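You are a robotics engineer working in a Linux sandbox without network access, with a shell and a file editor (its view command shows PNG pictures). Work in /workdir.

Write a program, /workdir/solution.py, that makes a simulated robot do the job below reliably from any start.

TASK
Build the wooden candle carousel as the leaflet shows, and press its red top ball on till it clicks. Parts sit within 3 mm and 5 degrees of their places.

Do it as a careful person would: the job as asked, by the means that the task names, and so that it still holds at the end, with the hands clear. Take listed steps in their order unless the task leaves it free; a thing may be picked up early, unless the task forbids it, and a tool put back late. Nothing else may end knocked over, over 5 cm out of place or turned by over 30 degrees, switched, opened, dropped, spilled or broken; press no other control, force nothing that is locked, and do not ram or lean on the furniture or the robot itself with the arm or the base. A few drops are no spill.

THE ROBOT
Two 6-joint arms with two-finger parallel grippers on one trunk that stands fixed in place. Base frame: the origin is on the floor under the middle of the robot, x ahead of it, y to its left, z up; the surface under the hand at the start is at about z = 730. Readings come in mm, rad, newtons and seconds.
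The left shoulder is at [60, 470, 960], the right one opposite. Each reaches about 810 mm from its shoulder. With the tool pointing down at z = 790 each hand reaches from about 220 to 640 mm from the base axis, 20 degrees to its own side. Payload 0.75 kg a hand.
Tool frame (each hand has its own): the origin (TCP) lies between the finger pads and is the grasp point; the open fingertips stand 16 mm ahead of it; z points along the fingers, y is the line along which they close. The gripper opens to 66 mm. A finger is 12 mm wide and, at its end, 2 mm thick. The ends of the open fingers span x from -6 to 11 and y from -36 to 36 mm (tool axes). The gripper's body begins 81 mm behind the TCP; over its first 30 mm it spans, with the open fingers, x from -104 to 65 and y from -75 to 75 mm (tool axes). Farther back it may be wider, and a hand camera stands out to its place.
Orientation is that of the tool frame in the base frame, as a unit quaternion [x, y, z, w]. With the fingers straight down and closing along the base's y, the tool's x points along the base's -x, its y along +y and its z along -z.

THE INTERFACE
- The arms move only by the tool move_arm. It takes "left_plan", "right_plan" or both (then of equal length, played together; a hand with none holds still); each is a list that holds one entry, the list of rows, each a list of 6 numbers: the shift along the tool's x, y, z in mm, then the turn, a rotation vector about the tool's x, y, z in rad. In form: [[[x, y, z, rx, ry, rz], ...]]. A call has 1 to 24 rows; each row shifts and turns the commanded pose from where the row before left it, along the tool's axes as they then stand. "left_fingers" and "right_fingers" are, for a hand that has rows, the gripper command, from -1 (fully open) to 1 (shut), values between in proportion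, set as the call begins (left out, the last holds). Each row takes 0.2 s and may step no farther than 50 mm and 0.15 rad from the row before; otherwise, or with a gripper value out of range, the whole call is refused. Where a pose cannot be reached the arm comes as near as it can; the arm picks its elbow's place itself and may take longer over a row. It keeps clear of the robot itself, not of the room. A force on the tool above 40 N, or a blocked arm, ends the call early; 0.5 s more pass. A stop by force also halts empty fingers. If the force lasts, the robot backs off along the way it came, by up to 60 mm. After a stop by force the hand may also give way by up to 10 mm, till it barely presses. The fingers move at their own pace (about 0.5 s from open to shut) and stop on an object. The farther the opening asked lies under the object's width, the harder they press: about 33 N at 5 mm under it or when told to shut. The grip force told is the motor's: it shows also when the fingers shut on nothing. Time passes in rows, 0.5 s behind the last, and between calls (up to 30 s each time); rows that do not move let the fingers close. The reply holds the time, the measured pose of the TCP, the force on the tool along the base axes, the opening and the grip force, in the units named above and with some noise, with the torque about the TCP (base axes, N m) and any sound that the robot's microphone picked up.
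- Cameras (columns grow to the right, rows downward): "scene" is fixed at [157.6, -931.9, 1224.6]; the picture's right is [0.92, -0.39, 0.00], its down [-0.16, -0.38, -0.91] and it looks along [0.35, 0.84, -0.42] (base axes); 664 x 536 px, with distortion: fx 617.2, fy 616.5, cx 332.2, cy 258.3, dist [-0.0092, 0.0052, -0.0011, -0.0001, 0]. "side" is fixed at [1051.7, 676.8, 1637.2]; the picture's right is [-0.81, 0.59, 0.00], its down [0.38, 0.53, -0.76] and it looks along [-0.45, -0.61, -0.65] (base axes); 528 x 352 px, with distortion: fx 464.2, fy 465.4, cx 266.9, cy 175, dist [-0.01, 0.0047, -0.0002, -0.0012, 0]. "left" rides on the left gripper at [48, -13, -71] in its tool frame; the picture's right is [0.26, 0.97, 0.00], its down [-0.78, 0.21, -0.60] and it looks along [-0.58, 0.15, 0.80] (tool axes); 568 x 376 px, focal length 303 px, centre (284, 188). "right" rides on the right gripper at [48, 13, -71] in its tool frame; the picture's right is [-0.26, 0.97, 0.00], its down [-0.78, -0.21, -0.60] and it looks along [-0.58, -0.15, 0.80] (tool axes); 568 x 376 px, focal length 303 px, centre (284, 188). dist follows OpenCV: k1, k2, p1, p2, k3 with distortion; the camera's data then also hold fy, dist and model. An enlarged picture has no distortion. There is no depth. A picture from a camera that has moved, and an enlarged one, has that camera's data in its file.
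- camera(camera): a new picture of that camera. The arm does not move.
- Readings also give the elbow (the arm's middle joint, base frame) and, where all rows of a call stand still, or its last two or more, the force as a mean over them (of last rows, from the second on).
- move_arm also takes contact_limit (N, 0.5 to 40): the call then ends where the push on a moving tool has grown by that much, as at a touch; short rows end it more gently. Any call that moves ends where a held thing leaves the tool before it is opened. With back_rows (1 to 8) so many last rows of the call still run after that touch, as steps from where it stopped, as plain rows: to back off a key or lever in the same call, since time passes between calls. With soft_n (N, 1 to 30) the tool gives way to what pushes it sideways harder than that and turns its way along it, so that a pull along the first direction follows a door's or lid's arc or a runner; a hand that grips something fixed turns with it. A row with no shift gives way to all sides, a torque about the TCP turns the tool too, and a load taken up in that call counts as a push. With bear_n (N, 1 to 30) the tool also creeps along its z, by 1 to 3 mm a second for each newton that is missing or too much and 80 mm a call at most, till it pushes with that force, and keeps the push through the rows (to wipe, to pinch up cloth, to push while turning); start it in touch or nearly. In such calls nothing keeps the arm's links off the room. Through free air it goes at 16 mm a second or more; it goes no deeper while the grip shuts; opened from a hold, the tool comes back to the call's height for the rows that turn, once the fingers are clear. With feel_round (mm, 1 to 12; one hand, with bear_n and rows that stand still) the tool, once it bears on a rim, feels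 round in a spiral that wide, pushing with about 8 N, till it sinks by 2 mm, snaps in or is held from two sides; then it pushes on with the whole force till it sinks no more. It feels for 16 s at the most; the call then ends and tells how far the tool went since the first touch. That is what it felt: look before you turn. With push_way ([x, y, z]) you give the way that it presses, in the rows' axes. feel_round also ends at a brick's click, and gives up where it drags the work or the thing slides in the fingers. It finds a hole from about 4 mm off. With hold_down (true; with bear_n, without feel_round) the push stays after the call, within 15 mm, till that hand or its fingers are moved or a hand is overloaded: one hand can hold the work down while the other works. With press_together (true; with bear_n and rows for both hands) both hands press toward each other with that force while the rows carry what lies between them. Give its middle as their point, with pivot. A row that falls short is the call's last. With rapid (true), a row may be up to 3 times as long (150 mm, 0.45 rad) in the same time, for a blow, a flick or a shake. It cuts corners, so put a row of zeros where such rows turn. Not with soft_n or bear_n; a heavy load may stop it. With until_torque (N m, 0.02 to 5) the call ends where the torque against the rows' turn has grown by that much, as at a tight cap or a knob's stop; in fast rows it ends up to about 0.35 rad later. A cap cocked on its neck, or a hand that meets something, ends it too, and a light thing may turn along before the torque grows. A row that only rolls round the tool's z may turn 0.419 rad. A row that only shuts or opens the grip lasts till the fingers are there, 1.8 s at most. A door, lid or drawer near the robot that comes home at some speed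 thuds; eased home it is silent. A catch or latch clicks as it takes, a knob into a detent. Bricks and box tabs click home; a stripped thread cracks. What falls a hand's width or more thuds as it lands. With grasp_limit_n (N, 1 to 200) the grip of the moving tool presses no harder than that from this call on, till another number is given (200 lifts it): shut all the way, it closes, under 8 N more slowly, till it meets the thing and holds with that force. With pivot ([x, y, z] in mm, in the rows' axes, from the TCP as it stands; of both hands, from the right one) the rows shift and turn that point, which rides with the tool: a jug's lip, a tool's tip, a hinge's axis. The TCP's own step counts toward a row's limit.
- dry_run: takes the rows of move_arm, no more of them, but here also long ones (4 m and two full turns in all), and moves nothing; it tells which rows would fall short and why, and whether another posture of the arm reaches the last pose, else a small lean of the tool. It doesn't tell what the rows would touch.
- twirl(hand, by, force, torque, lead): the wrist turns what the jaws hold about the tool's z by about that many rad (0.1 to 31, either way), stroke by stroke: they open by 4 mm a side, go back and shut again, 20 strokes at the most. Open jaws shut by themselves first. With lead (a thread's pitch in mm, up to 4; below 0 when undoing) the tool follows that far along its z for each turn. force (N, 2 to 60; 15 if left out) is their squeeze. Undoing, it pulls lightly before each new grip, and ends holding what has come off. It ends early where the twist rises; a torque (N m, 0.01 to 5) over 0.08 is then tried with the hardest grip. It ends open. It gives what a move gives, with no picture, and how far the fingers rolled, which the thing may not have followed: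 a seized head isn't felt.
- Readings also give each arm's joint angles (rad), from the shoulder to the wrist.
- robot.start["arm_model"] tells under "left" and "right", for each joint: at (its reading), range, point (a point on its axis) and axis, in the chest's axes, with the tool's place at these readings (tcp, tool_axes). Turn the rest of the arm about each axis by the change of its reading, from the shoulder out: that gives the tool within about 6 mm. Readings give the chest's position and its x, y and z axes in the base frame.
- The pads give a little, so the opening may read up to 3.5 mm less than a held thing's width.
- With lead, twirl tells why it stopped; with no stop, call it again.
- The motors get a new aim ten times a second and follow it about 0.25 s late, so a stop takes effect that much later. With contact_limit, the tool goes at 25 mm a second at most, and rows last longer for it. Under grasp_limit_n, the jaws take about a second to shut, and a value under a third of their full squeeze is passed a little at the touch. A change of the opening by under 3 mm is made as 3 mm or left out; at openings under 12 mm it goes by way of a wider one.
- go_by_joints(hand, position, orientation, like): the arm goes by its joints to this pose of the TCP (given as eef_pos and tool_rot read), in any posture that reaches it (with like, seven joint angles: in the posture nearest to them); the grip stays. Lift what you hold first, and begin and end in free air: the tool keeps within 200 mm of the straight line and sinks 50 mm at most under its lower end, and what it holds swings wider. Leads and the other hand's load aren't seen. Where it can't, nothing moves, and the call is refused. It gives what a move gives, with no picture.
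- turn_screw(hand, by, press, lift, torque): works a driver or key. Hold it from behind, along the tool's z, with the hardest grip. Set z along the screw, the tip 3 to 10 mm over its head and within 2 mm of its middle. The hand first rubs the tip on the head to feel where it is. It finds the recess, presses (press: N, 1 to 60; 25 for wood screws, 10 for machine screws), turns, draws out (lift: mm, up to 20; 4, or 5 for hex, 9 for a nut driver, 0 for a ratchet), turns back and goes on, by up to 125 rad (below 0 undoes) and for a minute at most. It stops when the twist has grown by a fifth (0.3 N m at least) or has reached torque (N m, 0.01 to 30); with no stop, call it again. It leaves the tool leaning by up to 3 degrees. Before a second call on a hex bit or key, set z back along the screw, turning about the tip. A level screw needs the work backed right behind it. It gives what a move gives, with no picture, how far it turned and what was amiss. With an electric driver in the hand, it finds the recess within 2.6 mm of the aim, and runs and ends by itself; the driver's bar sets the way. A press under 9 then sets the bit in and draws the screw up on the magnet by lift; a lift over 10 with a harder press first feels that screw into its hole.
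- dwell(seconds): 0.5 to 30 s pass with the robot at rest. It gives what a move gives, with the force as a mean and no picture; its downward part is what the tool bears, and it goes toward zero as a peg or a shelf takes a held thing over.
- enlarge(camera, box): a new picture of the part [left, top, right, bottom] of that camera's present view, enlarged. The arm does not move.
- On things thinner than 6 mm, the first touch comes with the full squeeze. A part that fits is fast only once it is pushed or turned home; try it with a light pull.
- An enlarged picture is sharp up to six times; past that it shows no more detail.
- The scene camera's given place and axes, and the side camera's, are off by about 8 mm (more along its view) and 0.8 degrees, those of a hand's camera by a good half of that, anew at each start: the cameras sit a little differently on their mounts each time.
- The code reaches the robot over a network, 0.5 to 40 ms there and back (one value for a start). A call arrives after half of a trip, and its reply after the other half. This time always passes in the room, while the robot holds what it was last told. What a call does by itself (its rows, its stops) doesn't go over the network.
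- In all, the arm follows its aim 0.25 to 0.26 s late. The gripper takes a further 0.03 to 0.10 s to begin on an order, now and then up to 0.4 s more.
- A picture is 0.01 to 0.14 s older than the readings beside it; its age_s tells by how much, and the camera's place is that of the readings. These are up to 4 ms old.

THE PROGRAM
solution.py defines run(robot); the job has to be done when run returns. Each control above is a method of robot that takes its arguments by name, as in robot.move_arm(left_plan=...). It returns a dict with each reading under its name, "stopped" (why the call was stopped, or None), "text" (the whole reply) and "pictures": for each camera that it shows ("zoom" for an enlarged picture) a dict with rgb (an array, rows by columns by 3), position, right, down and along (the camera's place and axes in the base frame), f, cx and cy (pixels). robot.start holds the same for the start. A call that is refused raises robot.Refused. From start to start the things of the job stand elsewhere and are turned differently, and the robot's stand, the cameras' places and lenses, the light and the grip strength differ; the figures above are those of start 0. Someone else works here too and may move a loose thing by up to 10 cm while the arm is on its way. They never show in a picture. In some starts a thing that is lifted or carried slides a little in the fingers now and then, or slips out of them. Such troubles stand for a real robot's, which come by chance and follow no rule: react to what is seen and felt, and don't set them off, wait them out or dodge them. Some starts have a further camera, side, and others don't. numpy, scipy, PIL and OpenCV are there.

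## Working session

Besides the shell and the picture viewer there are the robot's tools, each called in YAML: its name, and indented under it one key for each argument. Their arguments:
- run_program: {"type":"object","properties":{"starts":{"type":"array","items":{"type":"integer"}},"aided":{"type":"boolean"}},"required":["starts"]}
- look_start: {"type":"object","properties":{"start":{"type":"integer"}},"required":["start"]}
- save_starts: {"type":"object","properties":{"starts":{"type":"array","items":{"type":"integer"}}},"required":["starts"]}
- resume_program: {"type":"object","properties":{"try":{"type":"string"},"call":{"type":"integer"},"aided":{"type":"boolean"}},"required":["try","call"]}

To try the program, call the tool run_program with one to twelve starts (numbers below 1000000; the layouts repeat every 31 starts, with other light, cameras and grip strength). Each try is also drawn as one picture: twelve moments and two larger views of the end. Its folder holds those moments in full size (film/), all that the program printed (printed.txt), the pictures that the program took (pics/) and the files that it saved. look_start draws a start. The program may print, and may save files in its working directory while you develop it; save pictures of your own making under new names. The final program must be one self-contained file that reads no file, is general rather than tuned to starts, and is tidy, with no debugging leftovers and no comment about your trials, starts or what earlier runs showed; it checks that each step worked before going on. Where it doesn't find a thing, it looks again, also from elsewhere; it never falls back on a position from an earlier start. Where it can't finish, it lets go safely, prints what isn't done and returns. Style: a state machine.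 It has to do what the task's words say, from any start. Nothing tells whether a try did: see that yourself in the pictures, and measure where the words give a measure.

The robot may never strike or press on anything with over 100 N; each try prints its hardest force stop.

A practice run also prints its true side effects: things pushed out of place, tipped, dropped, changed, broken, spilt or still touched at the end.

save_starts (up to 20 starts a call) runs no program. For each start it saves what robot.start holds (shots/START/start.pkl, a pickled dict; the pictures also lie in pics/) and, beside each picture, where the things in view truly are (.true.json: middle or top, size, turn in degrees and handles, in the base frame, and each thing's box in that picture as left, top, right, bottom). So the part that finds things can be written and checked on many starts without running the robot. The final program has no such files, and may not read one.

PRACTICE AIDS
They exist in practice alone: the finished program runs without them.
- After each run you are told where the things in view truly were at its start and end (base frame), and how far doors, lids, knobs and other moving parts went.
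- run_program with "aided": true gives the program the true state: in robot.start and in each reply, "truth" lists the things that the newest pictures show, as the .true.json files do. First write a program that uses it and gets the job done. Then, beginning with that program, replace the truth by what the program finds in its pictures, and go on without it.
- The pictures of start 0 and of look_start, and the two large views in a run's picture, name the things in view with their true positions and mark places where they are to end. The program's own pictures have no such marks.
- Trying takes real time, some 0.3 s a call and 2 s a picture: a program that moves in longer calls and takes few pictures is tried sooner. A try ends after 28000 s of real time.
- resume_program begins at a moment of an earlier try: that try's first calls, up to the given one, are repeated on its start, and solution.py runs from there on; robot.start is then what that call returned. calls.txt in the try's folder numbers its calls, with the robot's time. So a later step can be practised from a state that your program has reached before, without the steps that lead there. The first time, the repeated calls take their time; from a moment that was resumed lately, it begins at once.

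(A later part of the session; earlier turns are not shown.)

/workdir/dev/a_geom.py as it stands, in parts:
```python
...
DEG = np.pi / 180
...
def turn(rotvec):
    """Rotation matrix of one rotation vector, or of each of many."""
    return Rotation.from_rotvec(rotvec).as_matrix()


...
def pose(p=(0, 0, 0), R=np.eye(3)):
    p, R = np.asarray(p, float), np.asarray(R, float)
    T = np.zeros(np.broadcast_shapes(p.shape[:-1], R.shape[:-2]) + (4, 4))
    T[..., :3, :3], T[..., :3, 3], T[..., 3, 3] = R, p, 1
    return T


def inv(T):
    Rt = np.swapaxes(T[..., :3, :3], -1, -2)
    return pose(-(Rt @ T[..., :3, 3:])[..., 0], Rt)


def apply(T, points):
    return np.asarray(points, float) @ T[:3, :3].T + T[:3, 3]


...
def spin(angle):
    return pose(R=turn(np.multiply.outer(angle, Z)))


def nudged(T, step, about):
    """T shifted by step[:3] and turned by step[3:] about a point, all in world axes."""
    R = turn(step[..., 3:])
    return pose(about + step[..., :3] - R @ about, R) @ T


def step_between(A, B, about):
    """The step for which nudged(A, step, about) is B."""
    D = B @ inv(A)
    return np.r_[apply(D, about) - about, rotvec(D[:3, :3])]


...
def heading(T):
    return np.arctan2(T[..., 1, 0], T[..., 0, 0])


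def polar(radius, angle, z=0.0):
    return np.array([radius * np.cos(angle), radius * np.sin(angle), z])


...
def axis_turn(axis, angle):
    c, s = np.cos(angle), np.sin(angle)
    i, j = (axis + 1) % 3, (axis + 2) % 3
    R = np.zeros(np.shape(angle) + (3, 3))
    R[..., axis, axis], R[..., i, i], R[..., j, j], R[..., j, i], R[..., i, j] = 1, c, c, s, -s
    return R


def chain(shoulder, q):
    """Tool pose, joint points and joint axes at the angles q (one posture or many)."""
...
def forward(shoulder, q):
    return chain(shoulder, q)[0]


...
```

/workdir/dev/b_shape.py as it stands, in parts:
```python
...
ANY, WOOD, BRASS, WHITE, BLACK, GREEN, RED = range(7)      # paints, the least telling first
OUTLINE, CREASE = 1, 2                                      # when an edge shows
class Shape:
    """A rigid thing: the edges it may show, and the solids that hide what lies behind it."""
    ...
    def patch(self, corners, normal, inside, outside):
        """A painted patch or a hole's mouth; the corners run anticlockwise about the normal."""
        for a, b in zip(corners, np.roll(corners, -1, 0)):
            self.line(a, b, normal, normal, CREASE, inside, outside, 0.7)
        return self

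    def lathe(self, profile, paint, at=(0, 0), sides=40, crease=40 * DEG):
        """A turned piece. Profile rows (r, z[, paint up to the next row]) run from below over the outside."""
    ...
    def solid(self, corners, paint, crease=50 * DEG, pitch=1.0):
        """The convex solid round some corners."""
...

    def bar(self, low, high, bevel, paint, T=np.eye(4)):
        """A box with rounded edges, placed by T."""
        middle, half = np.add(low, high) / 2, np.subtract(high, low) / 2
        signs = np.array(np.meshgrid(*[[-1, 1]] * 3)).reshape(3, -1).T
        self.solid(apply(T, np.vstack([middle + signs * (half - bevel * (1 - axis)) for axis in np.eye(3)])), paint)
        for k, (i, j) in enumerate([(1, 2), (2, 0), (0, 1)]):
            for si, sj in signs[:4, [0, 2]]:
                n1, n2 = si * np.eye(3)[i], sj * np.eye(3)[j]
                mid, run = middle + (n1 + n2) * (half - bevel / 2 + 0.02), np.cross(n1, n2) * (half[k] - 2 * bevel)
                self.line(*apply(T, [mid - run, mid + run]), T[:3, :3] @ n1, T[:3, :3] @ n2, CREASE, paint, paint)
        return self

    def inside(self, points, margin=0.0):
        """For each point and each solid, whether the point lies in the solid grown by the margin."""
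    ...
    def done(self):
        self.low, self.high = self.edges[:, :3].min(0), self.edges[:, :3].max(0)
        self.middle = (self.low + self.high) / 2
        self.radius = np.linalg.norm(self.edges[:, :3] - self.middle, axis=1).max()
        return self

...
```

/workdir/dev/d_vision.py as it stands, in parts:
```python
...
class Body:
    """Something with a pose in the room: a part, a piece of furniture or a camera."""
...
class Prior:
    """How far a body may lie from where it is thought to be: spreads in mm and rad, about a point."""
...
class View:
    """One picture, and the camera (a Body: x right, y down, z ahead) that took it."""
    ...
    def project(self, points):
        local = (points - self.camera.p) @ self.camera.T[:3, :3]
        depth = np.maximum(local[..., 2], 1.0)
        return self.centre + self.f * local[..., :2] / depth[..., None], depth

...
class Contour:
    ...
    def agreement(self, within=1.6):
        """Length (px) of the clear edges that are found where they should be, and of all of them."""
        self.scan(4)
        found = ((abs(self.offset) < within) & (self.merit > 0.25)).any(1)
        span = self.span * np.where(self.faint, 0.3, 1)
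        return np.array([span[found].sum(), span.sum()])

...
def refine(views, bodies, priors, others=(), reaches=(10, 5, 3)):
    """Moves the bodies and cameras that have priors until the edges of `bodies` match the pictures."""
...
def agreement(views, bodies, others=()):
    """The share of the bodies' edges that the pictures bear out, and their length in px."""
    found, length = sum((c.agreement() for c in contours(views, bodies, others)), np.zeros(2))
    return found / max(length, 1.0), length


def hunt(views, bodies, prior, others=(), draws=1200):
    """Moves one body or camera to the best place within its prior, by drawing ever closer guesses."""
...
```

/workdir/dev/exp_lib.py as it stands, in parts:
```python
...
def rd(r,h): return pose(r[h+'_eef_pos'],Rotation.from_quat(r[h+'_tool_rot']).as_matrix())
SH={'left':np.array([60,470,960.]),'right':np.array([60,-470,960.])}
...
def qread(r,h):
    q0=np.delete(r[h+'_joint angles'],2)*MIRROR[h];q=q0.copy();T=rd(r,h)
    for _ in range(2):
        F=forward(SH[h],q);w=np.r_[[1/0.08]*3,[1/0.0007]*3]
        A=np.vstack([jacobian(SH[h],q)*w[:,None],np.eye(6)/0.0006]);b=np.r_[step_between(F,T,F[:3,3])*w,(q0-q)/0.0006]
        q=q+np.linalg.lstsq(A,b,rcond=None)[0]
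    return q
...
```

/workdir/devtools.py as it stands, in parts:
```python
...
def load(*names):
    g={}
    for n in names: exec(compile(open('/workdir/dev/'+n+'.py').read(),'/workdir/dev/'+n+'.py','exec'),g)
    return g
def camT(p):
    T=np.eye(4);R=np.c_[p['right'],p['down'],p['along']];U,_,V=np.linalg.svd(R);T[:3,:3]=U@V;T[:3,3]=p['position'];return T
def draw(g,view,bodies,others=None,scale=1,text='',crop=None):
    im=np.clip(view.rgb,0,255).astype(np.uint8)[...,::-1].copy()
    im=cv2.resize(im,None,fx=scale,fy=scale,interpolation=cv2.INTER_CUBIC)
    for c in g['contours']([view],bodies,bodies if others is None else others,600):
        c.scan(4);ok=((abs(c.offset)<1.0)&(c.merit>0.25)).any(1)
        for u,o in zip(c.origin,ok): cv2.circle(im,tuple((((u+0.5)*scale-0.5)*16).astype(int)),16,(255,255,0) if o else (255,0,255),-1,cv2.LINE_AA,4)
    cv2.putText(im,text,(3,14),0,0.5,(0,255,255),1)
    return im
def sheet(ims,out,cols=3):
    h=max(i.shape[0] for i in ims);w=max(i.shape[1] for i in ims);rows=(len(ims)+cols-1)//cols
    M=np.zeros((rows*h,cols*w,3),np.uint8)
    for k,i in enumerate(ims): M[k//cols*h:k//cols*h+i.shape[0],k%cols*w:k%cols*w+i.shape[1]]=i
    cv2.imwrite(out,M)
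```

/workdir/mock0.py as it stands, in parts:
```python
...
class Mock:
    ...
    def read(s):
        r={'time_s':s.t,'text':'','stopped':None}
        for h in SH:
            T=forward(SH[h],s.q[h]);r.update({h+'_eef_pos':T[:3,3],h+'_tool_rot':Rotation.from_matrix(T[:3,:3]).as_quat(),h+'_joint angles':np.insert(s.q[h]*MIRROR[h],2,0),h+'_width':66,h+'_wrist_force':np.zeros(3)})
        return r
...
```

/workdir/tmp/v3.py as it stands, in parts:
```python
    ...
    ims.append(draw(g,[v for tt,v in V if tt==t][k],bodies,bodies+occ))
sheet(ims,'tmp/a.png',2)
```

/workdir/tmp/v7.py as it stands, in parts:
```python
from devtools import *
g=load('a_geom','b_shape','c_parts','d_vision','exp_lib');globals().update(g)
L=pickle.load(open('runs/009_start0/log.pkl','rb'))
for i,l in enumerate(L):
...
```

```bash
cd /workdir && sed -i "s/'text':''/'text':'time_s'/" mock0.py && cat > tmp/v8.py <<'EOF'
from devtools import *
g=load('a_geom','b_shape','c_parts','d_vision','exp_lib');globals().update(g)
L=pickle.load(open('runs/009_start0/log.pkl','rb'))
def rect(i,ax,a0,a1,z0,z1,s,step,off=0):
    l=L[i];p=l['pic'];T=rd(l['read'],'right');v=View(p,Body('c',None,camT(p)))
    A,Zs=np.meshgrid(np.arange(a0,a1,1/s),np.arange(z0,z1,1/s));G=np.zeros(A.shape+(3,));G[...,ax]=A;G[...,2]=Zs
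    uv=v.project(G@T[:3,:3].T+T[:3,3])[0].astype(np.float32)
    im=cv2.remap(np.asarray(p['rgb'],np.uint8),uv,None,cv2.INTER_CUBIC)[...,::-1];im=((im/255.)**0.55*255).astype(np.uint8)
    for a in range(-200,200,step):
        if a0<a<a1: c=int((a-a0)*s);im[::4,c]=(255,255,0);cv2.putText(im,str(a),(c+2,12),0,0.4,(0,255,255),1)
    for z in range(-300,100,step):
        if z0<z<z1: c=int((z-z0)*s);im[c,::4]=(255,255,0);cv2.putText(im,str(z),(2,c-2),0,0.4,(0,255,255),1)
    return im
sheet([rect(6,1,-125,125,-240,40,2.5,20),rect(18,0,-125,125,-240,40,2.5,20),rect(10,1,-50,50,-85,27,6.25,10),rect(19,0,-50,50,-85,27,6.25,10)],'tmp/a.png',2)
EOF
./py tmp/v8.py
```

```text
(no output)
```

View /workdir/tmp/a.png

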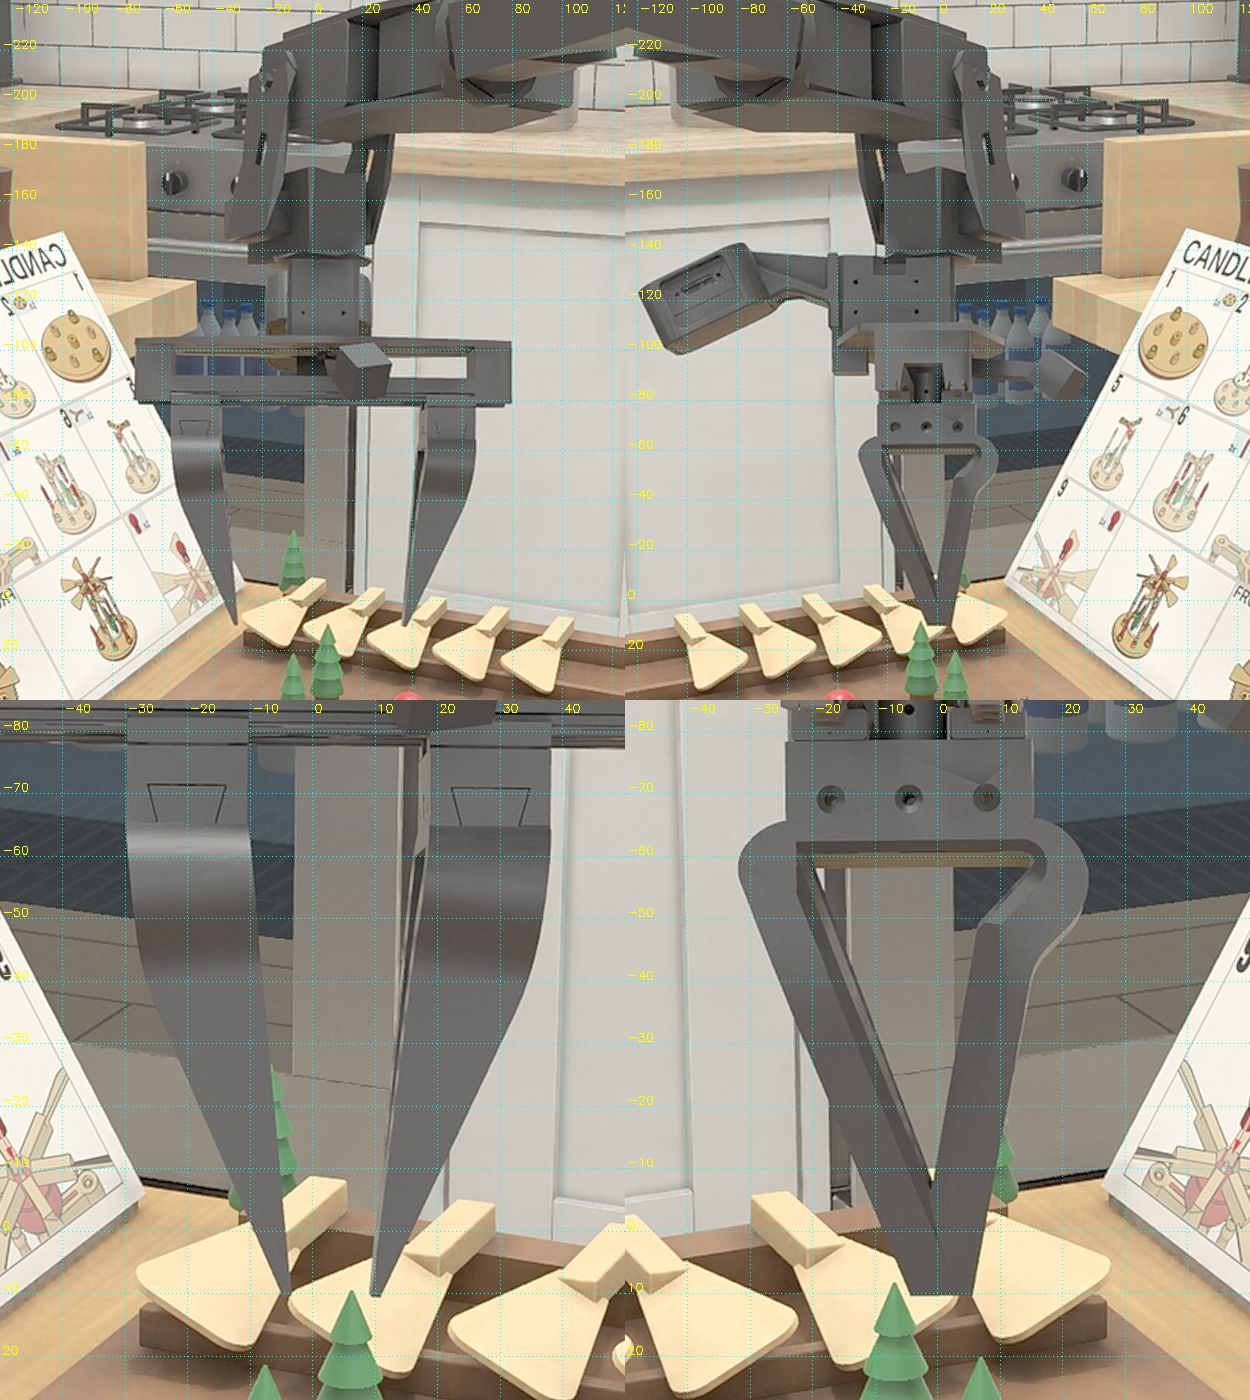

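```bash
cd /workdir
cat > dev/c_parts.py <<'EOF'


# ---------------------------------------------------------------- the things (mm)
# Each part's frame has z up as it is built in, with the origin at its foot; a
# vane's origin is where its peg meets its stem, with x toward the blade.

THIRDS = np.arange(3) * 120 * DEG
SIXTHS = np.arange(6) * 60 * DEG
TABLE, TRAY_TOP = 730.0, 8.0
SOCKET_RING, CUP_RING, PEG_RING, SLOT_RING = 58.0, 75.0, 26.0, 17.8


def arc(r, z, radius, start, stop, n=4):
    return [(r + radius * np.cos(a), z + radius * np.sin(a)) for a in np.linspace(start, stop, n + 1) * DEG]


def mirrored(points, axis):
    """The points together with their images in the plane across an axis."""
    return np.vstack([points, np.multiply(points, 1 - 2 * axis)])


def base_shape():
    shape = Shape().lathe([(0, 0)] + arc(88.6, 6.4, 6.4, -90, -22.5, 3) + [(95, 6.4, RED)]
                          + arc(88.4, 9.4, 6.6, 0, 90) + [(0, 16)], WOOD, sides=200)
    shape.lathe([(13, 16), (11.9, 16), (11.9, 28), (4.4, 28), (3.2, 26.8), (3.2, 23)], BRASS)
    for a in THIRDS:
        shape.lathe([(11, 16, ANY), (9.95, 16), (9.95, 28), (5.15, 28), (4.2, 27, ANY), (4.2, 23)], WOOD, polar(SOCKET_RING, a))
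        shape.lathe([(11.8, 16), (14.45, 17.8), (9.75, 17.8), (9.75, 29), (8.35, 29), (7.3, 28), (7.3, 24)], BRASS,
                    polar(CUP_RING, a + np.pi))
    return shape.done()


def turntable_shape():
    shape = Shape().lathe([(0, 0), (2, 0), (3, 1), (3, 10.2)], ANY, sides=24)
    shape.lathe([(0, 10.2)] + arc(38.4, 11.7, 1.5, -90, 0, 3) + arc(38.4, 16.3, 1.5, 0, 90, 3) + [(0, 17.8)], WHITE, sides=120)
    shape.lathe([(5, 17.8), (5, 153.8), (2.8, 153.8, ANY), (2.8, 179.5, ANY), (1.8, 180.5, ANY), (0, 180.5)], WOOD,
                sides=32, crease=60 * DEG)
    for a in THIRDS:
        shape.lathe([(2.95, 17.8), (2.95, 24), (2, 25), (0, 25)], WOOD, polar(PEG_RING, a), sides=24, crease=60 * DEG)
    return shape.done()


def tree_shape():
    tiers = [(10, 11.1), (11, 11.7), (7.65, 23.5), (10.1, 23.55), (5.45, 34.5), (8.2, 34.55), (3.3, 45.5), (5.4, 45.55), (0, 59)]
    return Shape().lathe([(0, 0, ANY), (7.8, 0, ANY), (7.8, 11.1)] + tiers, GREEN).done()


def post_shape():
    lower = [(0, 0), (3, 0), (4, 1), (4, 9.55), (7.05, 9.55), (7.05, 14.5), (7.05, 17.5), (7.05, 21.9),
             (5.1, 24.9), (6.8, 29.1), (5.1, 33.2), (6.4, 51.8), (7.15, 70.5)]
    profile = lower + [(r, 144 - z) for r, z in lower[::-1]]
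    for band in (5, 12, 19):
        profile[band] += (RED,)
    return Shape().lathe(profile, WOOD, sides=32, crease=60 * DEG).done()


def frame_shape():
    shape = Shape().lathe([(7.15, 0), (16, 0), (16, 10), (7.15, 10), (6, 9)], WOOD, sides=60)
    for a in THIRDS:
        shape.lathe([(5.65, 0), (12, 0), (12, 10), (5.65, 10), (4.5, 9)], WOOD, polar(SOCKET_RING, a), sides=60)
        shape.bar((9, -7.9, 0), (51, 7.9, 10), 0.5, WOOD, spin(a))
        shape.patch(apply(spin(a), [(19, -2, 10), (43, -2, 10), (43, 2, 10), (19, 2, 10)]), Z, RED, WOOD)
    level = shape.edges[:, :3] * [1, 1, 0] + 5 * Z
    holes = np.array([0 * Z] + [polar(SOCKET_RING, a) for a in THIRDS]) + 5 * Z
    by_hole = np.linalg.norm(level[:, None] - holes, axis=2).min(1) < 7.4
    shape.edges = shape.edges[~shape.inside(level, -0.7).any(1) | by_hole | (shape.edges[:, 14] == RED)]
    return shape.done()


def candle_shape():
    return Shape().lathe([(0, 0), (6, 0), (6.95, 1), (6.95, 61.8), (2, 69.8), (0, 69.8)], RED, crease=60 * DEG).done()


def hub_shape():
    shape = Shape().lathe([(0, 0), (26, 0), (27, 1), (27, 17), (26, 18), (2.9, 18, BLACK), (2.9, 13)], RED, sides=100, crease=60 * DEG)
    for a in SIXTHS:
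        shape.patch(apply(spin(a), [(12.6, -3.2, 18), (23, -3.2, 18), (23, 3.2, 18), (12.6, 3.2, 18)]), Z, ANY, RED)
    return shape.done()


def vane_shape():
    shape = Shape().bar((-6.2, -6.1, 0), (33.8, 6.1, 9.45), 0.5, WOOD).bar((-5, -3, -11), (5, 3, 1), 0.5, WOOD)
    outline = [(x, y, 1.07) for x, y in [(32.7, 8)] + arc(88.5, 11.1, 8.1, 0, 100, 5)]
    return shape.solid(apply(pose(4.75 * Z, turn(26.7 * DEG * X)), mirrored(mirrored(outline, Y), Z)), WOOD).done()


def ball_shape():
    return Shape().lathe([(0, 0), (7.05, 0), (7.05, 13.1)] + arc(0, 21.4, 10.9, -45, 90, 15), RED, crease=60 * DEG).done()


def stand_tray_shape():
    """The tray in which the candles, the posts and the turntable stand, beside the frame's rails."""
    shape = Shape().bar((-150, -130, 0), (150, 130, TRAY_TOP), 1.0, ANY, pitch=2.0)
    for at in [(x, y) for x in (-110, -45) for y in (-80, 0, 80)]:
        shape.lathe([(10, 8), (10, 18.5), (0, 18.5)], ANY, at, sides=24)
    shape.lathe([(14, 8), (14, 19), (0, 19)], ANY, (90, -75), sides=24)
    for x in (40, 100):
        shape.bar((x - 3, -16, 8), (x + 3, 120, 16), 0.3, ANY)
    return shape.done()


def rack_tray_shape():
    """The tray with the rack for the vanes and the pegs for the trees."""
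    shape = Shape().bar((-150, -130, 0), (150, 130, TRAY_TOP), 1.0, ANY, pitch=2.0)
    shape.bar((-138, 95, 8), (138, 113, 24), 0.3, ANY).bar((-138, 26, 8), (138, 32, 20), 0.3, ANY)
    for at in [(45, -100), (45, -45), (105, -72)]:
        shape.lathe([(2.5, 8), (2.5, 12.5), (0, 12.5)], ANY, at, sides=12)
    return shape.done()


def leaflet_shape():
    return Shape().bar((0, -210, -3), (297, 210, 0), 0.3, WHITE, pose(2 * Z, turn(-61.5 * DEG * Y)), pitch=2.5).done()


SHAPES = {"base": base_shape(), "turntable": turntable_shape(), "tree": tree_shape(), "post": post_shape(),
          "frame": frame_shape(), "candle": candle_shape(), "hub": hub_shape(), "vane": vane_shape(),
          "ball": ball_shape(), "stand tray": stand_tray_shape(), "rack tray": rack_tray_shape(),
          "leaflet": leaflet_shape()}
EOF
python3 - <<'EOF'
s=open('/workdir/dev/b_shape.py').read()
s=s.replace('def bar(self, low, high, bevel, paint, T=np.eye(4)):','def bar(self, low, high, bevel, paint, T=np.eye(4), pitch=1.0):')
s=s.replace('for axis in np.eye(3)])), paint)','for axis in np.eye(3)])), paint, pitch=pitch)')
s=s.replace('T[:3, :3] @ n2, CREASE, paint, paint)','T[:3, :3] @ n2, CREASE, paint, paint, pitch)')
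open('/workdir/dev/b_shape.py','w').write(s)
EOF
cat > tmp/k1.py <<'EOF'
from devtools import *
t=time.time();g=load('a_geom','b_shape','c_parts','d_vision','exp_lib');globals().update(g);print(time.time()-t,{n:(len(s.edges),len(s.skin)) for n,s in SHAPES.items()})
NAME={'carousel base':'base','carousel turntable':'turntable','little fir tree':'tree','turned post':'post','small red candle':'candle','three-armed top frame':'frame','vane hub':'hub','wooden vane':'vane'}
out={};ims=[]
for st in (0,14,15):
    d=f'runs/010_start{st}';L=pickle.load(open(d+'/log.pkl','rb'));tr=pickle.load(open(d+'/truth.pkl','rb'))
    B=np.r_[tr[0]['centre'][:2],730];base=Body('base',SHAPES['base'],pose(B))
    fur=[Body(n,SHAPES[n],pose(B+o)) for n,o in(('stand tray',[-20,-252,0]),('rack tray',[-20,252,0]),('leaflet',[176,189,0]))]
    parts=[Body(NAME[t['name']],SHAPES[NAME[t['name']]],pose(np.r_[t['centre'][:2],t['foot_top_z'][0]])) for t in tr if NAME[t['name']] in('post','candle','tree') and t['tilt']<2]
    cams={c:Body(c,None,camT([l for l in L if l['cam']==c][0]['pic'])) for c in('scene','side')}
    V=[View(l['pic'],cams[l['cam']]) for l in L if l['cam'] in cams]
    allb=[base]+fur+parts
    for c in cams:
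        vs=[v for v in V if v.camera is cams[c]];pr=Prior(cams[c],6,0.6*DEG);hunt(vs[:1],[base],pr);refine(vs[:1],[base],[pr]);refine(vs,[base]+parts,[pr],allb)
    for b in fur: hunt(V,[b],Prior(b,[8,8,.01],[1e-5,1e-5,.02]),allb)
    pri=[Prior(c,6,.01) for c in cams.values()]+[Prior(b,[5,5,.01],[1e-5,1e-5,.02]) for b in fur]+[Prior(b,[.5,.5,.3],.005) for b in parts]
    refine(V,allb,pri,allb);print(st,[(b.name,(b.p-B).round(1),(heading(b.T)/DEG).round(1),round(agreement(V,[b],allb)[0],2)) for b in fur])
    if st==0: ims+=[draw(g,v,allb) for v in V[1:3]]
    R=[]
    for l in L:
        if l['tag']!='cal': continue
        h=l['cam'];cam=Body(h,None,camT(l['pic']));T0=cam.T.copy();v=View(l['pic'],cam);v.blind=cv2.dilate((v.rgb.max(2)<45).astype(np.uint8),np.ones((5,5)))>0
        pr=Prior(cam,6,1.5*DEG);s=hunt([v],[base]+fur[:2],pr,allb,2000);refine([v],allb,[pr],allb);a=agreement([v],[base],allb)
        R.append(dict(h=h,q=qread(l['read'],h),qc=l['qc'][h],T=rd(l['read'],h),C0=T0,C=cam.T,cov=cam.spread,a=a[0]))
        if st==0 and len(ims)<4: ims.append(draw(g,v,allb))
    print(' agree',np.array([r['a'] for r in R]).round(1));out[st]=R
pickle.dump(out,open('tmp/kin.pkl','wb'));sheet(ims,'tmp/a.png',2)
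EOF
time ./py tmp/k1.py
```

```text
0.6850810050964355 {'base': (9800, 4808), 'turntable': (6624, 1138), 'tree': (2400, 223), 'post': (4256, 394), 'frame': (3448, 1123), 'candle': (2120, 199), 'hub': (2100, 501), 'vane': (1498, 622), 'ball': (2280, 140), 'stand tray': (8556, 5649), 'rack tray': (10872, 6884), 'leaflet': (3480, 3141)}
0 [('stand tray', array([ -18.7, -243.9,   -0. ]), np.float64(0.4), np.float64(0.72)), ('rack tray', array([-20. , 252.1,   0. ]), np.float64(-0.0), np.float64(0.73)), ('leaflet', array([171.7, 193.1,  -0. ]), np.float64(-0.8), np.float64(0.69))]
 agree [0.6 0.6 0.7 0.6 0.6 0.9 0.6 0.6 0.6 0.8 0.6 0.9 0.6 0.6 0.6 0.6 0.6 0.8 0.6 0.6 0.6 0.6 0.6 0.6 0.9 0.7 0.9 0.6 0.6 0.6 0.6 0.6 0.6 0.6 0.7 0.6 0.6 0.6 0.6 0.6 0.7 0.9 0.6 0.6 0.7 0.9 0.6 0.6]
14 [('stand tray', array([ -20.2, -252.1,    0. ]), np.float64(0.0), np.float64(0.8)), ('rack tray', array([-20.2, 252.4,   0. ]), np.float64(-0.1), np.float64(0.73)), ('leaflet', array([174.5, 188.2,   0. ]), np.float64(-0.1), np.float64(0.7))]
 agree [0.6 0.6 1.  0.6 0.6 0.7 0.7 0.6 0.6 0.6 0.6 0.6 0.6 0.6 0.6 0.9 0.8 0.6 0.9 0.7 0.6 0.6 0.6 0.6 0.6 0.9 0.7 0.7 0.5 0.6 0.6 0.5 0.5 0.6 0.6 0.6 0.9 0.9 0.8 0.9 0.6 0.7 0.6 0.6 0.9 0.5 0.7 0.7]
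15 [('stand tray', array([ -20. , -252.4,    0. ]), np.float64(0.0), np.float64(0.72)), ('rack tray', array([ -7.5, 248.7,  -0. ]), np.float64(0.5), np.float64(0.75)), ('leaflet', array([164.6, 194.7,   0. ]), np.float64(-0.0), np.float64(0.85))]
 agree [0.6 0.7 0.6 0.6 0.6 0.6 0.5 0.6 0.6 0.6 0.9 0.7 0.6 0.6 0.7 0.6 0.2 0.6 0.7 0.6 0.6 0.7 0.6 0.6 0.6 0.5 0.6 0.9 0.7 0.9 0.9 0.6 0.7 0.6 0.6 0.7 0.9 0.6 0.6 0.9 0.6 0.5 0.6 0.6 0.6 0.7 0.3 0.9]
real	0m59.235s
user	0m57.792s
sys	0m1.275s
```

View /workdir/tmp/a.png

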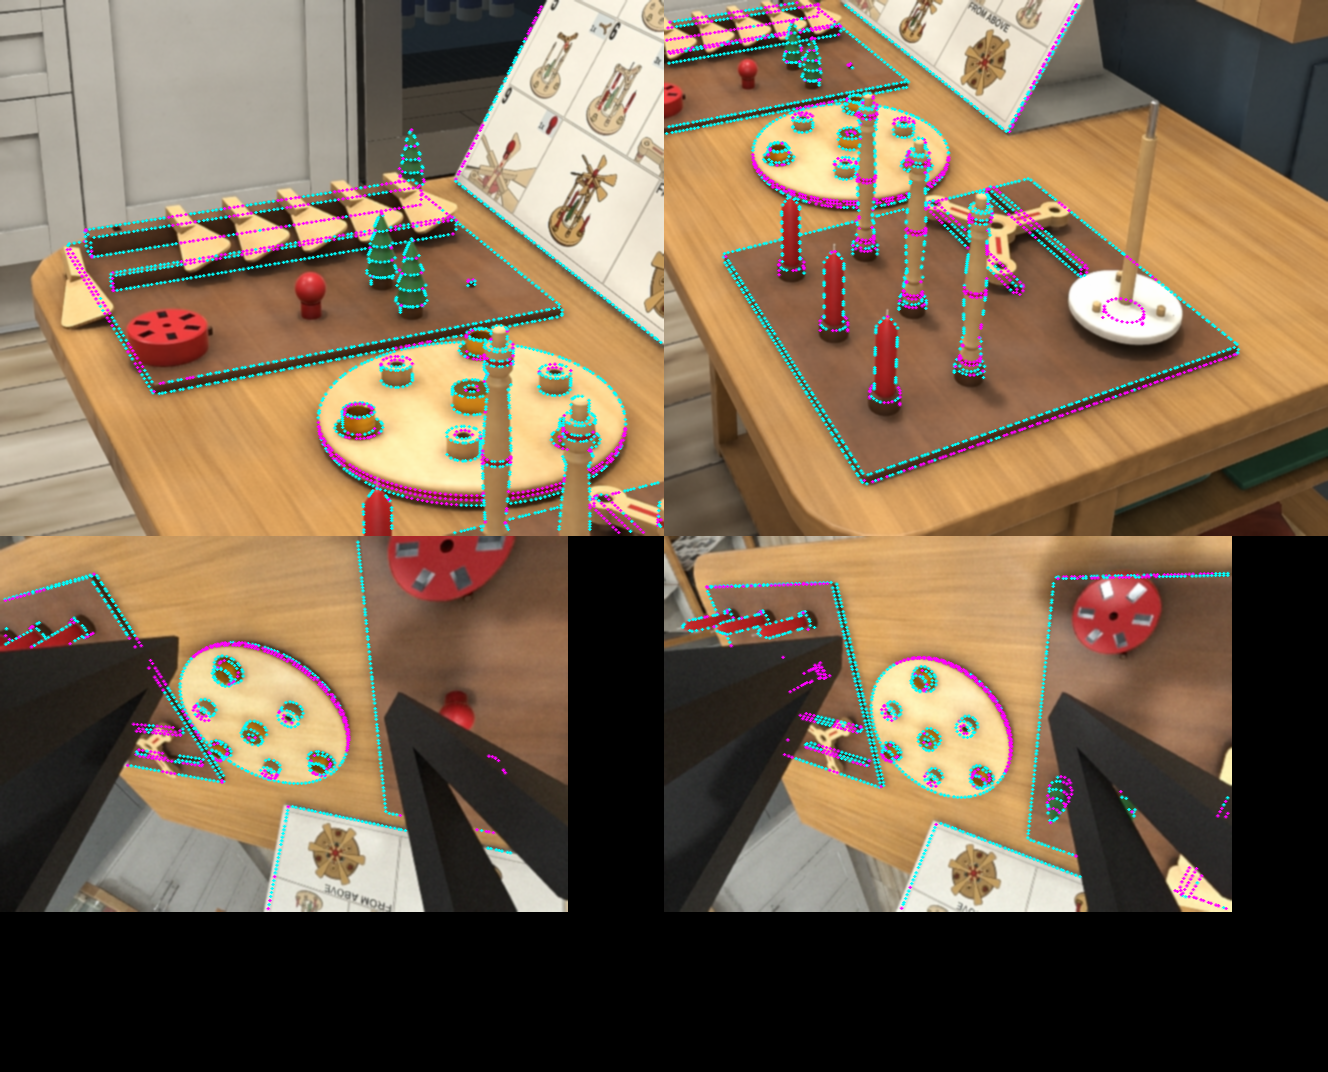

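```bash
cd /workdir && cat > tmp/k2.py <<'EOF'
from devtools import *
g=load('a_geom','exp_lib');globals().update(g)
from scipy.optimize import least_squares
D=pickle.load(open('tmp/kin.pkl','rb'))
def torque(h,q):
    T,P,A=chain(SH[h],q)
    com=[(0.8,(P[1]+P[2])/2+0.2*(P[2]-P[1]),1),(0.32,P[2]+(P[3]-P[2])*0.3,2),(0.41,P[2]+(P[3]-P[2])*0.84,3),(0.12,P[3]+T[:3,2]*47,4),(0.6,apply(T,[-24,0,-95]),5)]
    return np.array([sum(np.cross(c-P[j],-Z*m*9.81)@A[j]/1000 for m,c,k in com if k>=j) for j in range(6)])
for st,R in D.items():
  for h in SH:
    r=[x for x in R if x['h']==h and x['a']>0.45]
    M=np.array([inv(x['T'])@x['C0'] for x in r]);
    E=np.array([step_between(x['C0'],x['C'],x['C0'][:3,3]) for x in r])
    print(st,h,'raw pos rms',E[:,:3].std(0).round(1),'mean',E[:,:3].mean(0).round(1),'ang deg mean',(np.linalg.norm(E[:,3:],axis=1).mean()/DEG).round(2),'mount',M[:,:3,3].mean(0).round(1),M[:,:3,3].std(0).round(2))
    tau=np.array([torque(h,x['q']) for x in r]);Q=np.array([x['q'] for x in r]);sg=np.array([x['qc']-x['q'] for x in r])
    def model(p,terms):
        dq=p[:6]+0*Q
        if 'sag' in terms: dq=dq+p[12:18]*tau
        if 'back' in terms: dq=dq+p[18:24]*np.tanh(tau/0.03)
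        if 'gain' in terms: dq=dq+p[24:30]*(Q-Q.mean(0))
        if 'dir' in terms: dq=dq+p[36:42]*np.tanh(sg/0.002)
        T=forward(SH[h],Q+dq)@pose(p[6:9]*1000,turn(p[9:12]))@M[0]
        if 'root' in terms: T=nudged(T,p[30:36]*[1000,1000,1000,1,1,1],SH[h])
        return T
    for terms in([],['sag'],['sag','back'],['sag','back','root'],['sag','back','gain'],['sag','back','dir']):
        def res(p):
            T=model(p,terms);e=np.array([step_between(T[i],x['C'],apply(T[i],[0,0,100])) for i,x in enumerate(r)])
            return np.r_[(e/[1,1,1,.003,.003,.003]).ravel(),p/0.02]
        s=least_squares(res,np.zeros(42),loss='soft_l1');e=s.fun[:-42].reshape(-1,6)*[1,1,1,3,3,3]
        print('   ',terms,'rms mm',np.sqrt((e[:,:3]**2).mean(0)).round(2),'mrad',np.sqrt((e[:,3:]**2).mean(0)).round(1))
        if terms==['sag','back']: print('      off',(s.x[:6]*1e3).round(0),'mount',(s.x[6:12]*1e3).round(1),'sag',(s.x[12:18]*1e3).round(1),'back',(s.x[18:24]*1e3).round(1))
EOF
./py tmp/k2.py
```

```text
0 left raw pos rms [2.1 1.7 2.2] mean [ 3.  -3.9 -5.5] ang deg mean 1.65 mount [ 48.1 -12.7 -71. ] [0.63 0.93 0.3 ]
    [] rms mm [0.63 0.47 0.51] mrad [2.5 3.1 1.4]
    ['sag'] rms mm [0.6  0.51 0.49] mrad [2.1 3.  1.3]
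    ['sag', 'back'] rms mm [0.6  0.51 0.49] mrad [2.1 3.  1.3]
      off [ -2.   2.  -3.  17.  21. -14.] mount [ -3.4  -0.6   8.6   7.6  -4.1 -13.6] sag [-0.  -0.1 -0.9  1.6  7.3  4.2] back [-0.   1.8 -2.9 -0.1  0.4  0.4]
    ['sag', 'back', 'root'] rms mm [0.36 0.27 0.43] mrad [1.3 2.  1. ]
    ['sag', 'back', 'gain'] rms mm [0.52 0.45 0.44] mrad [2.  2.9 1.5]
    ['sag', 'back', 'dir'] rms mm [0.62 0.51 0.44] mrad [2.1 2.9 1.3]
0 right raw pos rms [1.2 0.9 1. ] mean [-0.8 -0.1 -2.1] ang deg mean 0.42 mount [ 47.8  13.2 -71.1] [0.8  0.8  0.36]
    [] rms mm [0.61 0.27 0.89] mrad [2.  2.8 1.8]
    ['sag'] rms mm [0.62 0.29 0.56] mrad [1.8 2.2 1.8]
    ['sag', 'back'] rms mm [0.63 0.3  0.55] mrad [1.8 2.2 1.8]
      off [ 2. -5. 16. -4. -3.  2.] mount [-0.8  0.2  2.5 -4.  -3.9  2.2] sag [ 0.   0.9 -8.6  1.5 -0.8 -2. ] back [ 0.  -5.2 16.3  0.2  0.2  0.2]
    ['sag', 'back', 'root'] rms mm [0.54 0.3  0.37] mrad [1.8 1.7 1.5]
    ['sag', 'back', 'gain'] rms mm [0.58 0.28 0.58] mrad [1.8 2.1 1.5]
    ['sag', 'back', 'dir'] rms mm [0.61 0.33 0.51] mrad [1.7 2.1 1.7]
14 left raw pos rms [4.4 3.9 1.8] mean [1.2 7.  1.9] ang deg mean 2.64 mount [ 47.8 -12.5 -70.9] [0.43 0.41 0.24]
    [] rms mm [1.27 1.59 1.29] mrad [7.8 5.5 4.3]
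    ['sag'] rms mm [1.17 1.6  1.14] mrad [6.9 4.9 4.1]
    ['sag', 'back'] rms mm [1.17 1.6  1.14] mrad [6.9 4.9 4. ]
      off [ 17.  10.  -2. -26.  38.   5.] mount [ 5.5 -1.9 -2.  -4.5  1.9  4.9] sag [ -0.   -0.8  -3.3 -17.2  -8.7   0.6] back [ 0.   9.6 -2.3  0.2  0.2  0.7]
    ['sag', 'back', 'root'] rms mm [0.99 1.59 1.03] mrad [6.6 4.8 3.8]
    ['sag', 'back', 'gain'] rms mm [1.24 1.6  1.12] mrad [6.6 4.5 4.1]
    ['sag', 'back', 'dir'] rms mm [1.21 1.58 1.1 ] mrad [6.8 4.8 4.2]
14 right raw pos rms [4.7 3.5 7.4] mean [-4.   8.4 -0.8] ang deg mean 5.12 mount [ 48.   12.5 -70.9] [0.49 0.57 0.35]
    [] rms mm [3.29 2.16 1.71] mrad [11.4 18.6  4.3]
    ['sag'] rms mm [3.33 2.15 1.64] mrad [11.5 18.4  4. ]
    ['sag', 'back'] rms mm [3.34 2.19 1.6 ] mrad [11.4 18.3  4.1]
      off [  36.   10.  -16. -103.   -2.   25.] mount [-1.1  2.1  3.5 -6.7  9.  25.5] sag [ -0.   -1.5   5.8  -0.8 -18.2  -3.1] back [  0.   10.2 -16.2   1.4   1.1   0.9]
    ['sag', 'back', 'root'] rms mm [3.16 2.12 1.01] mrad [11.7 17.5  3.8]
    ['sag', 'back', 'gain'] rms mm [3.41 2.13 1.48] mrad [11.4 18.1  3.8]
    ['sag', 'back', 'dir'] rms mm [3.22 2.24 1.49] mrad [11.  18.4  4.4]
15 left raw pos rms [5.8 6.4 5.8] mean [10.   4.4 -4.1] ang deg mean 5.19 mount [ 50.2 -13.7 -69.1] [0.54 0.92 0.28]
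    [] rms mm [1.39 1.16 1.68] mrad [11.5 12.1  5.7]
    ['sag'] rms mm [1.33 1.29 1.55] mrad [ 9.9 11.4  4.4]
    ['sag', 'back'] rms mm [1.32 1.31 1.56] mrad [ 9.8 11.5  4.3]
      off [ 24.   3.   7. -51.  28. -17.] mount [ -9.2   5.4  -1.5  -1.7  -7.9 -16.8] sag [ -0.    0.4  -5.2 -25.8 -19.7   1.6] back [-0.   3.4  6.6  0.5 -2.2  1.3]
    ['sag', 'back', 'root'] rms mm [1.39 1.26 1.1 ] mrad [ 8.2 10.4  3.6]
    ['sag', 'back', 'gain'] rms mm [1.53 1.31 1.56] mrad [ 8.3 10.5  4.7]
    ['sag', 'back', 'dir'] rms mm [1.34 1.29 1.55] mrad [ 9.9 11.4  4.1]
15 right raw pos rms [1.7 2.4 2.5] mean [-2.3  4.1 -4.6] ang deg mean 3.16 mount [ 48.5  12.7 -71.3] [0.61 0.81 0.34]
    [] rms mm [0.73 0.77 1.06] mrad [3.  5.9 2.1]
    ['sag'] rms mm [0.79 0.75 1.1 ] mrad [2.9 5.3 2.2]
    ['sag', 'back'] rms mm [0.78 0.77 1.08] mrad [2.8 5.2 2.3]
      off [ 15.  -8.   8. -27. -25.  35.] mount [ 1.9 -0.5  4.6  1.9  1.9 34.9] sag [ 0.   1.2 -0.2  9.2 -4.9  3.8] back [-0.  -7.6  7.8 -2.1 -0.4  0.6]
    ['sag', 'back', 'root'] rms mm [0.79 0.67 0.86] mrad [2.3 3.5 1.9]
    ['sag', 'back', 'gain'] rms mm [0.79 0.77 1.02] mrad [2.7 4.7 2.4]
    ['sag', 'back', 'dir'] rms mm [0.77 0.79 1.02] mrad [2.4 5.3 2. ]
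```

```bash
cd /workdir && cat > tmp/k3.py <<'EOF'
from devtools import *
g=load('a_geom','exp_lib');globals().update(g)
from scipy.optimize import least_squares
D=pickle.load(open('tmp/kin.pkl','rb'))
def torque(h,q):
    T,P,A=chain(SH[h],q)
    com=[(0.8,(P[1]+P[2])/2+0.2*(P[2]-P[1]),1),(0.32,P[2]+(P[3]-P[2])*0.3,2),(0.41,P[2]+(P[3]-P[2])*0.84,3),(0.12,P[3]+T[:3,2]*47,4),(0.6,apply(T,[-24,0,-95]),5)]
    return np.array([sum(np.cross(c-P[j],-Z*m*9.81)@A[j]/1000 for m,c,k in com if k>=j) for j in range(6)])
for st,R in D.items():
  for h in SH:
    r=[x for x in R if x['h']==h and x['a']>0.45]
    M=np.array([inv(x['T'])@x['C0'] for x in r])
    tau=np.array([torque(h,x['q']) for x in r]);Q=np.array([x['q'] for x in r])
    def model(p,terms):
        dq=p[:6]+0*Q;toolside=np.zeros((len(Q),6))
        if 'sag' in terms: dq=dq+p[12:18]*tau
        if 'sin' in terms: dq=dq+p[18:24]*np.sin(Q)+p[24:30]*np.cos(Q)
        if 'sin2' in terms: dq=dq+p[36:42]*np.sin(2*Q)+p[42:48]*np.cos(2*Q)
        T,P,A=chain(SH[h],Q+dq)
        if 'bend' in terms:
            k=p[48:66].reshape(6,3)
            fr=[np.eye(3)+0*A[:,:1],axis_turn(2,Q[:,0])@axis_turn(1,Q[:,1]),axis_turn(2,Q[:,0])@axis_turn(1,Q[:,1]+Q[:,2]-np.pi/2)];fr.append(fr[2]@axis_turn(0,Q[:,3]));fr.append(fr[3]@axis_turn(1,Q[:,4]))
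            for j in (4,3,2,1):
                T=np.array([nudged(T[i],np.r_[0,0,0,fr[j][i]@k[j]],P[i,j]) for i in range(len(Q))])
        if 'world' in terms: T=np.array([nudged(t,np.r_[0,0,0,p[66:69]],t[:3,3]) for t in T])
        T=T@pose(p[6:9]*1000,turn(p[9:12]))@M[0]
        if 'root' in terms: T=nudged(T,p[30:36]*[1000,1000,1000,1,1,1],SH[h])
        return T
    print(st,h)
    for terms in(['sag','root'],['sag','root','sin'],['sag','root','sin2'],['sag','root','bend'],['sag','root','world']):
        def res(p):
            T=model(p,terms);e=np.array([step_between(T[i],x['C'],apply(T[i],[0,0,100])) for i,x in enumerate(r)])
            return np.r_[(e/[1,1,1,.003,.003,.003]).ravel(),p/0.04]
        s=least_squares(res,np.zeros(69),loss='soft_l1',max_nfev=15);e=s.fun[:-69].reshape(-1,6)*[1,1,1,3,3,3];p=s.x*1e3
        print('   ',terms[-1],'rms mm',np.sqrt((e[:,:3]**2).mean(0)).round(2),'mrad',np.sqrt((e[:,3:]**2).mean(0)).round(1),{'sin':p[18:30],'sin2':p[36:48],'bend':p[51:63],'world':p[66:],'root':p[30:36]}[terms[-1]].round())
EOF
time ./py tmp/k3.py
```

```text
0 left
    root rms mm [0.37 0.28 0.43] mrad [1.3 2.  1. ] [ 3. -1. -1. 13. 11. -3.]
    sin rms mm [0.38 0.3  0.39] mrad [1.  1.9 1. ] [ 3. -2.  1. -1.  1.  0. -4. -4.  7. -1.  3. -0.]
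    sin2 rms mm [0.38 0.28 0.41] mrad [1.1 1.9 1.1] [ 1. -1.  2.  0.  0.  0. -1. -0.  2. -0.  1. -1.]
    bend rms mm [0.39 0.29 0.4 ] mrad [1.2 1.8 1. ] [  1. -13.   1.   7.   0.  -4.   5.   9.   3.  -8.   9.  -1.]
    world rms mm [0.31 0.31 0.39] mrad [1.8 2.3 1.2] [ 2.  2. -2.]
0 right
    root rms mm [0.55 0.3  0.37] mrad [1.8 1.7 1.5] [-1. -0. -1. -8.  4. -0.]
    sin rms mm [0.53 0.27 0.36] mrad [1.4 1.6 1.4] [-3. 31. -7. -5.  1. -0. -8. 13. -3.  3.  2. -0.]
    sin2 rms mm [0.51 0.27 0.34] mrad [1.6 1.6 1.4] [-2. 15. -3. -1.  1.  0. -3. -6.  2.  0. -1. -0.]
    bend rms mm [0.54 0.31 0.37] mrad [1.7 1.7 1.6] [ 0. -6. -2.  1. 13.  1. -2. -2. -1.  0. -2.  1.]
    world rms mm [0.48 0.26 0.27] mrad [1.7 1.8 1.5] [-4.  6.  2.]
14 left
    root rms mm [1.   1.61 1.05] mrad [6.6 4.8 3.8] [ 5. -1. -4.  7. -1.  7.]
    sin rms mm [1.16 1.5  1.07] mrad [6.1 4.1 4.4] [ 0. 19.  4.  4. -5.  1. -3.  0.  7. -6.  4.  1.]
    sin2 rms mm [1.25 1.67 1.09] mrad [6.5 4.1 2.7] [-0.  4.  3.  5.  2.  2.  2. -5. -0. -4.  5.  0.]
    bend rms mm [1.05 1.69 0.96] mrad [6.4 4.7 3.4] [  1.   2.   5. -10.   1.  -0. -10.  12.  -4.   1.  12.  -1.]
    world rms mm [0.93 1.49 0.99] mrad [7.  5.1 4.2] [-3.  5.  3.]
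14 right
    root rms mm [2.93 2.2  2.38] mrad [11.7 17.2  4.8] [ 0.  6. -8. -7. -2. 12.]
    sin rms mm [3.31 2.01 1.2 ] mrad [11.9 16.4  2.5] [ 18.  10. -11. -11. -22.  -0.   6.  -7.   5. -46.  11.   0.]
    sin2 rms mm [3.43 1.99 3.75] mrad [15.1 16.6  5. ] [  1.  -0.  -4.   9.  -3.   1. -13.   7.   7. -25.  -2.   3.]
    bend rms mm [3.16 2.13 1.05] mrad [11.8 17.4  3.5] [ -3.  -2.   5. -41.  -4.   8. -40.  -2.   1.  17.  -2.   1.]
    world rms mm [3.56 2.19 1.42] mrad [13.2 19.9  5.2] [-7. -9. 15.]
15 left
    root rms mm [1.39 1.22 1.11] mrad [ 8.2 10.4  3.6] [-2.  0.  3. 26.  5. 15.]
    sin rms mm [1.58 1.29 0.94] mrad [8.  9.1 3.7] [  1.   6.   2.  -3.   7.   1.   2.   7.   2. -17.   6.  -2.]
    sin2 rms mm [1.79 1.3  0.99] mrad [7.8 9.4 5.5] [-8.  2. -1.  3.  1. -1. -2.  7.  0. -4.  0. -1.]
    bend rms mm [1.4  1.22 0.99] mrad [7.8 9.2 3.9] [ -8.   9.   3. -20.   6.   4. -22.  15.   5.   7.  15.  -1.]
    world rms mm [1.41 1.12 0.91] mrad [ 8.2 10.3  3.6] [ 3. 14. 10.]
15 right
    root rms mm [0.78 0.67 0.87] mrad [2.3 3.5 1.8] [ -2.   2.  -1.   0. -11.   3.]
    sin rms mm [0.82 0.61 0.79] mrad [2.3 3.2 1.5] [ -7.  -0.   5.  -1.  -3.  -1. -11. -12.  -0.   7.  -4.  -2.]
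    sin2 rms mm [0.81 0.59 0.77] mrad [2.3 3.4 1.7] [-3. -3. -1. -0. -1.  1. -3. -6. -2.  2. -0. -1.]
    bend rms mm [0.78 0.67 0.87] mrad [2.1 3.5 1.7] [ 2. -5. -4. -7. 13.  0. -8. -8. -2. 20. -8. -1.]
    world rms mm [0.67 0.71 0.86] mrad [2.4 3.3 1.7] [ 5.  4. -9.]
real	0m48.443s
user	0m47.546s
sys	0m0.113s
```

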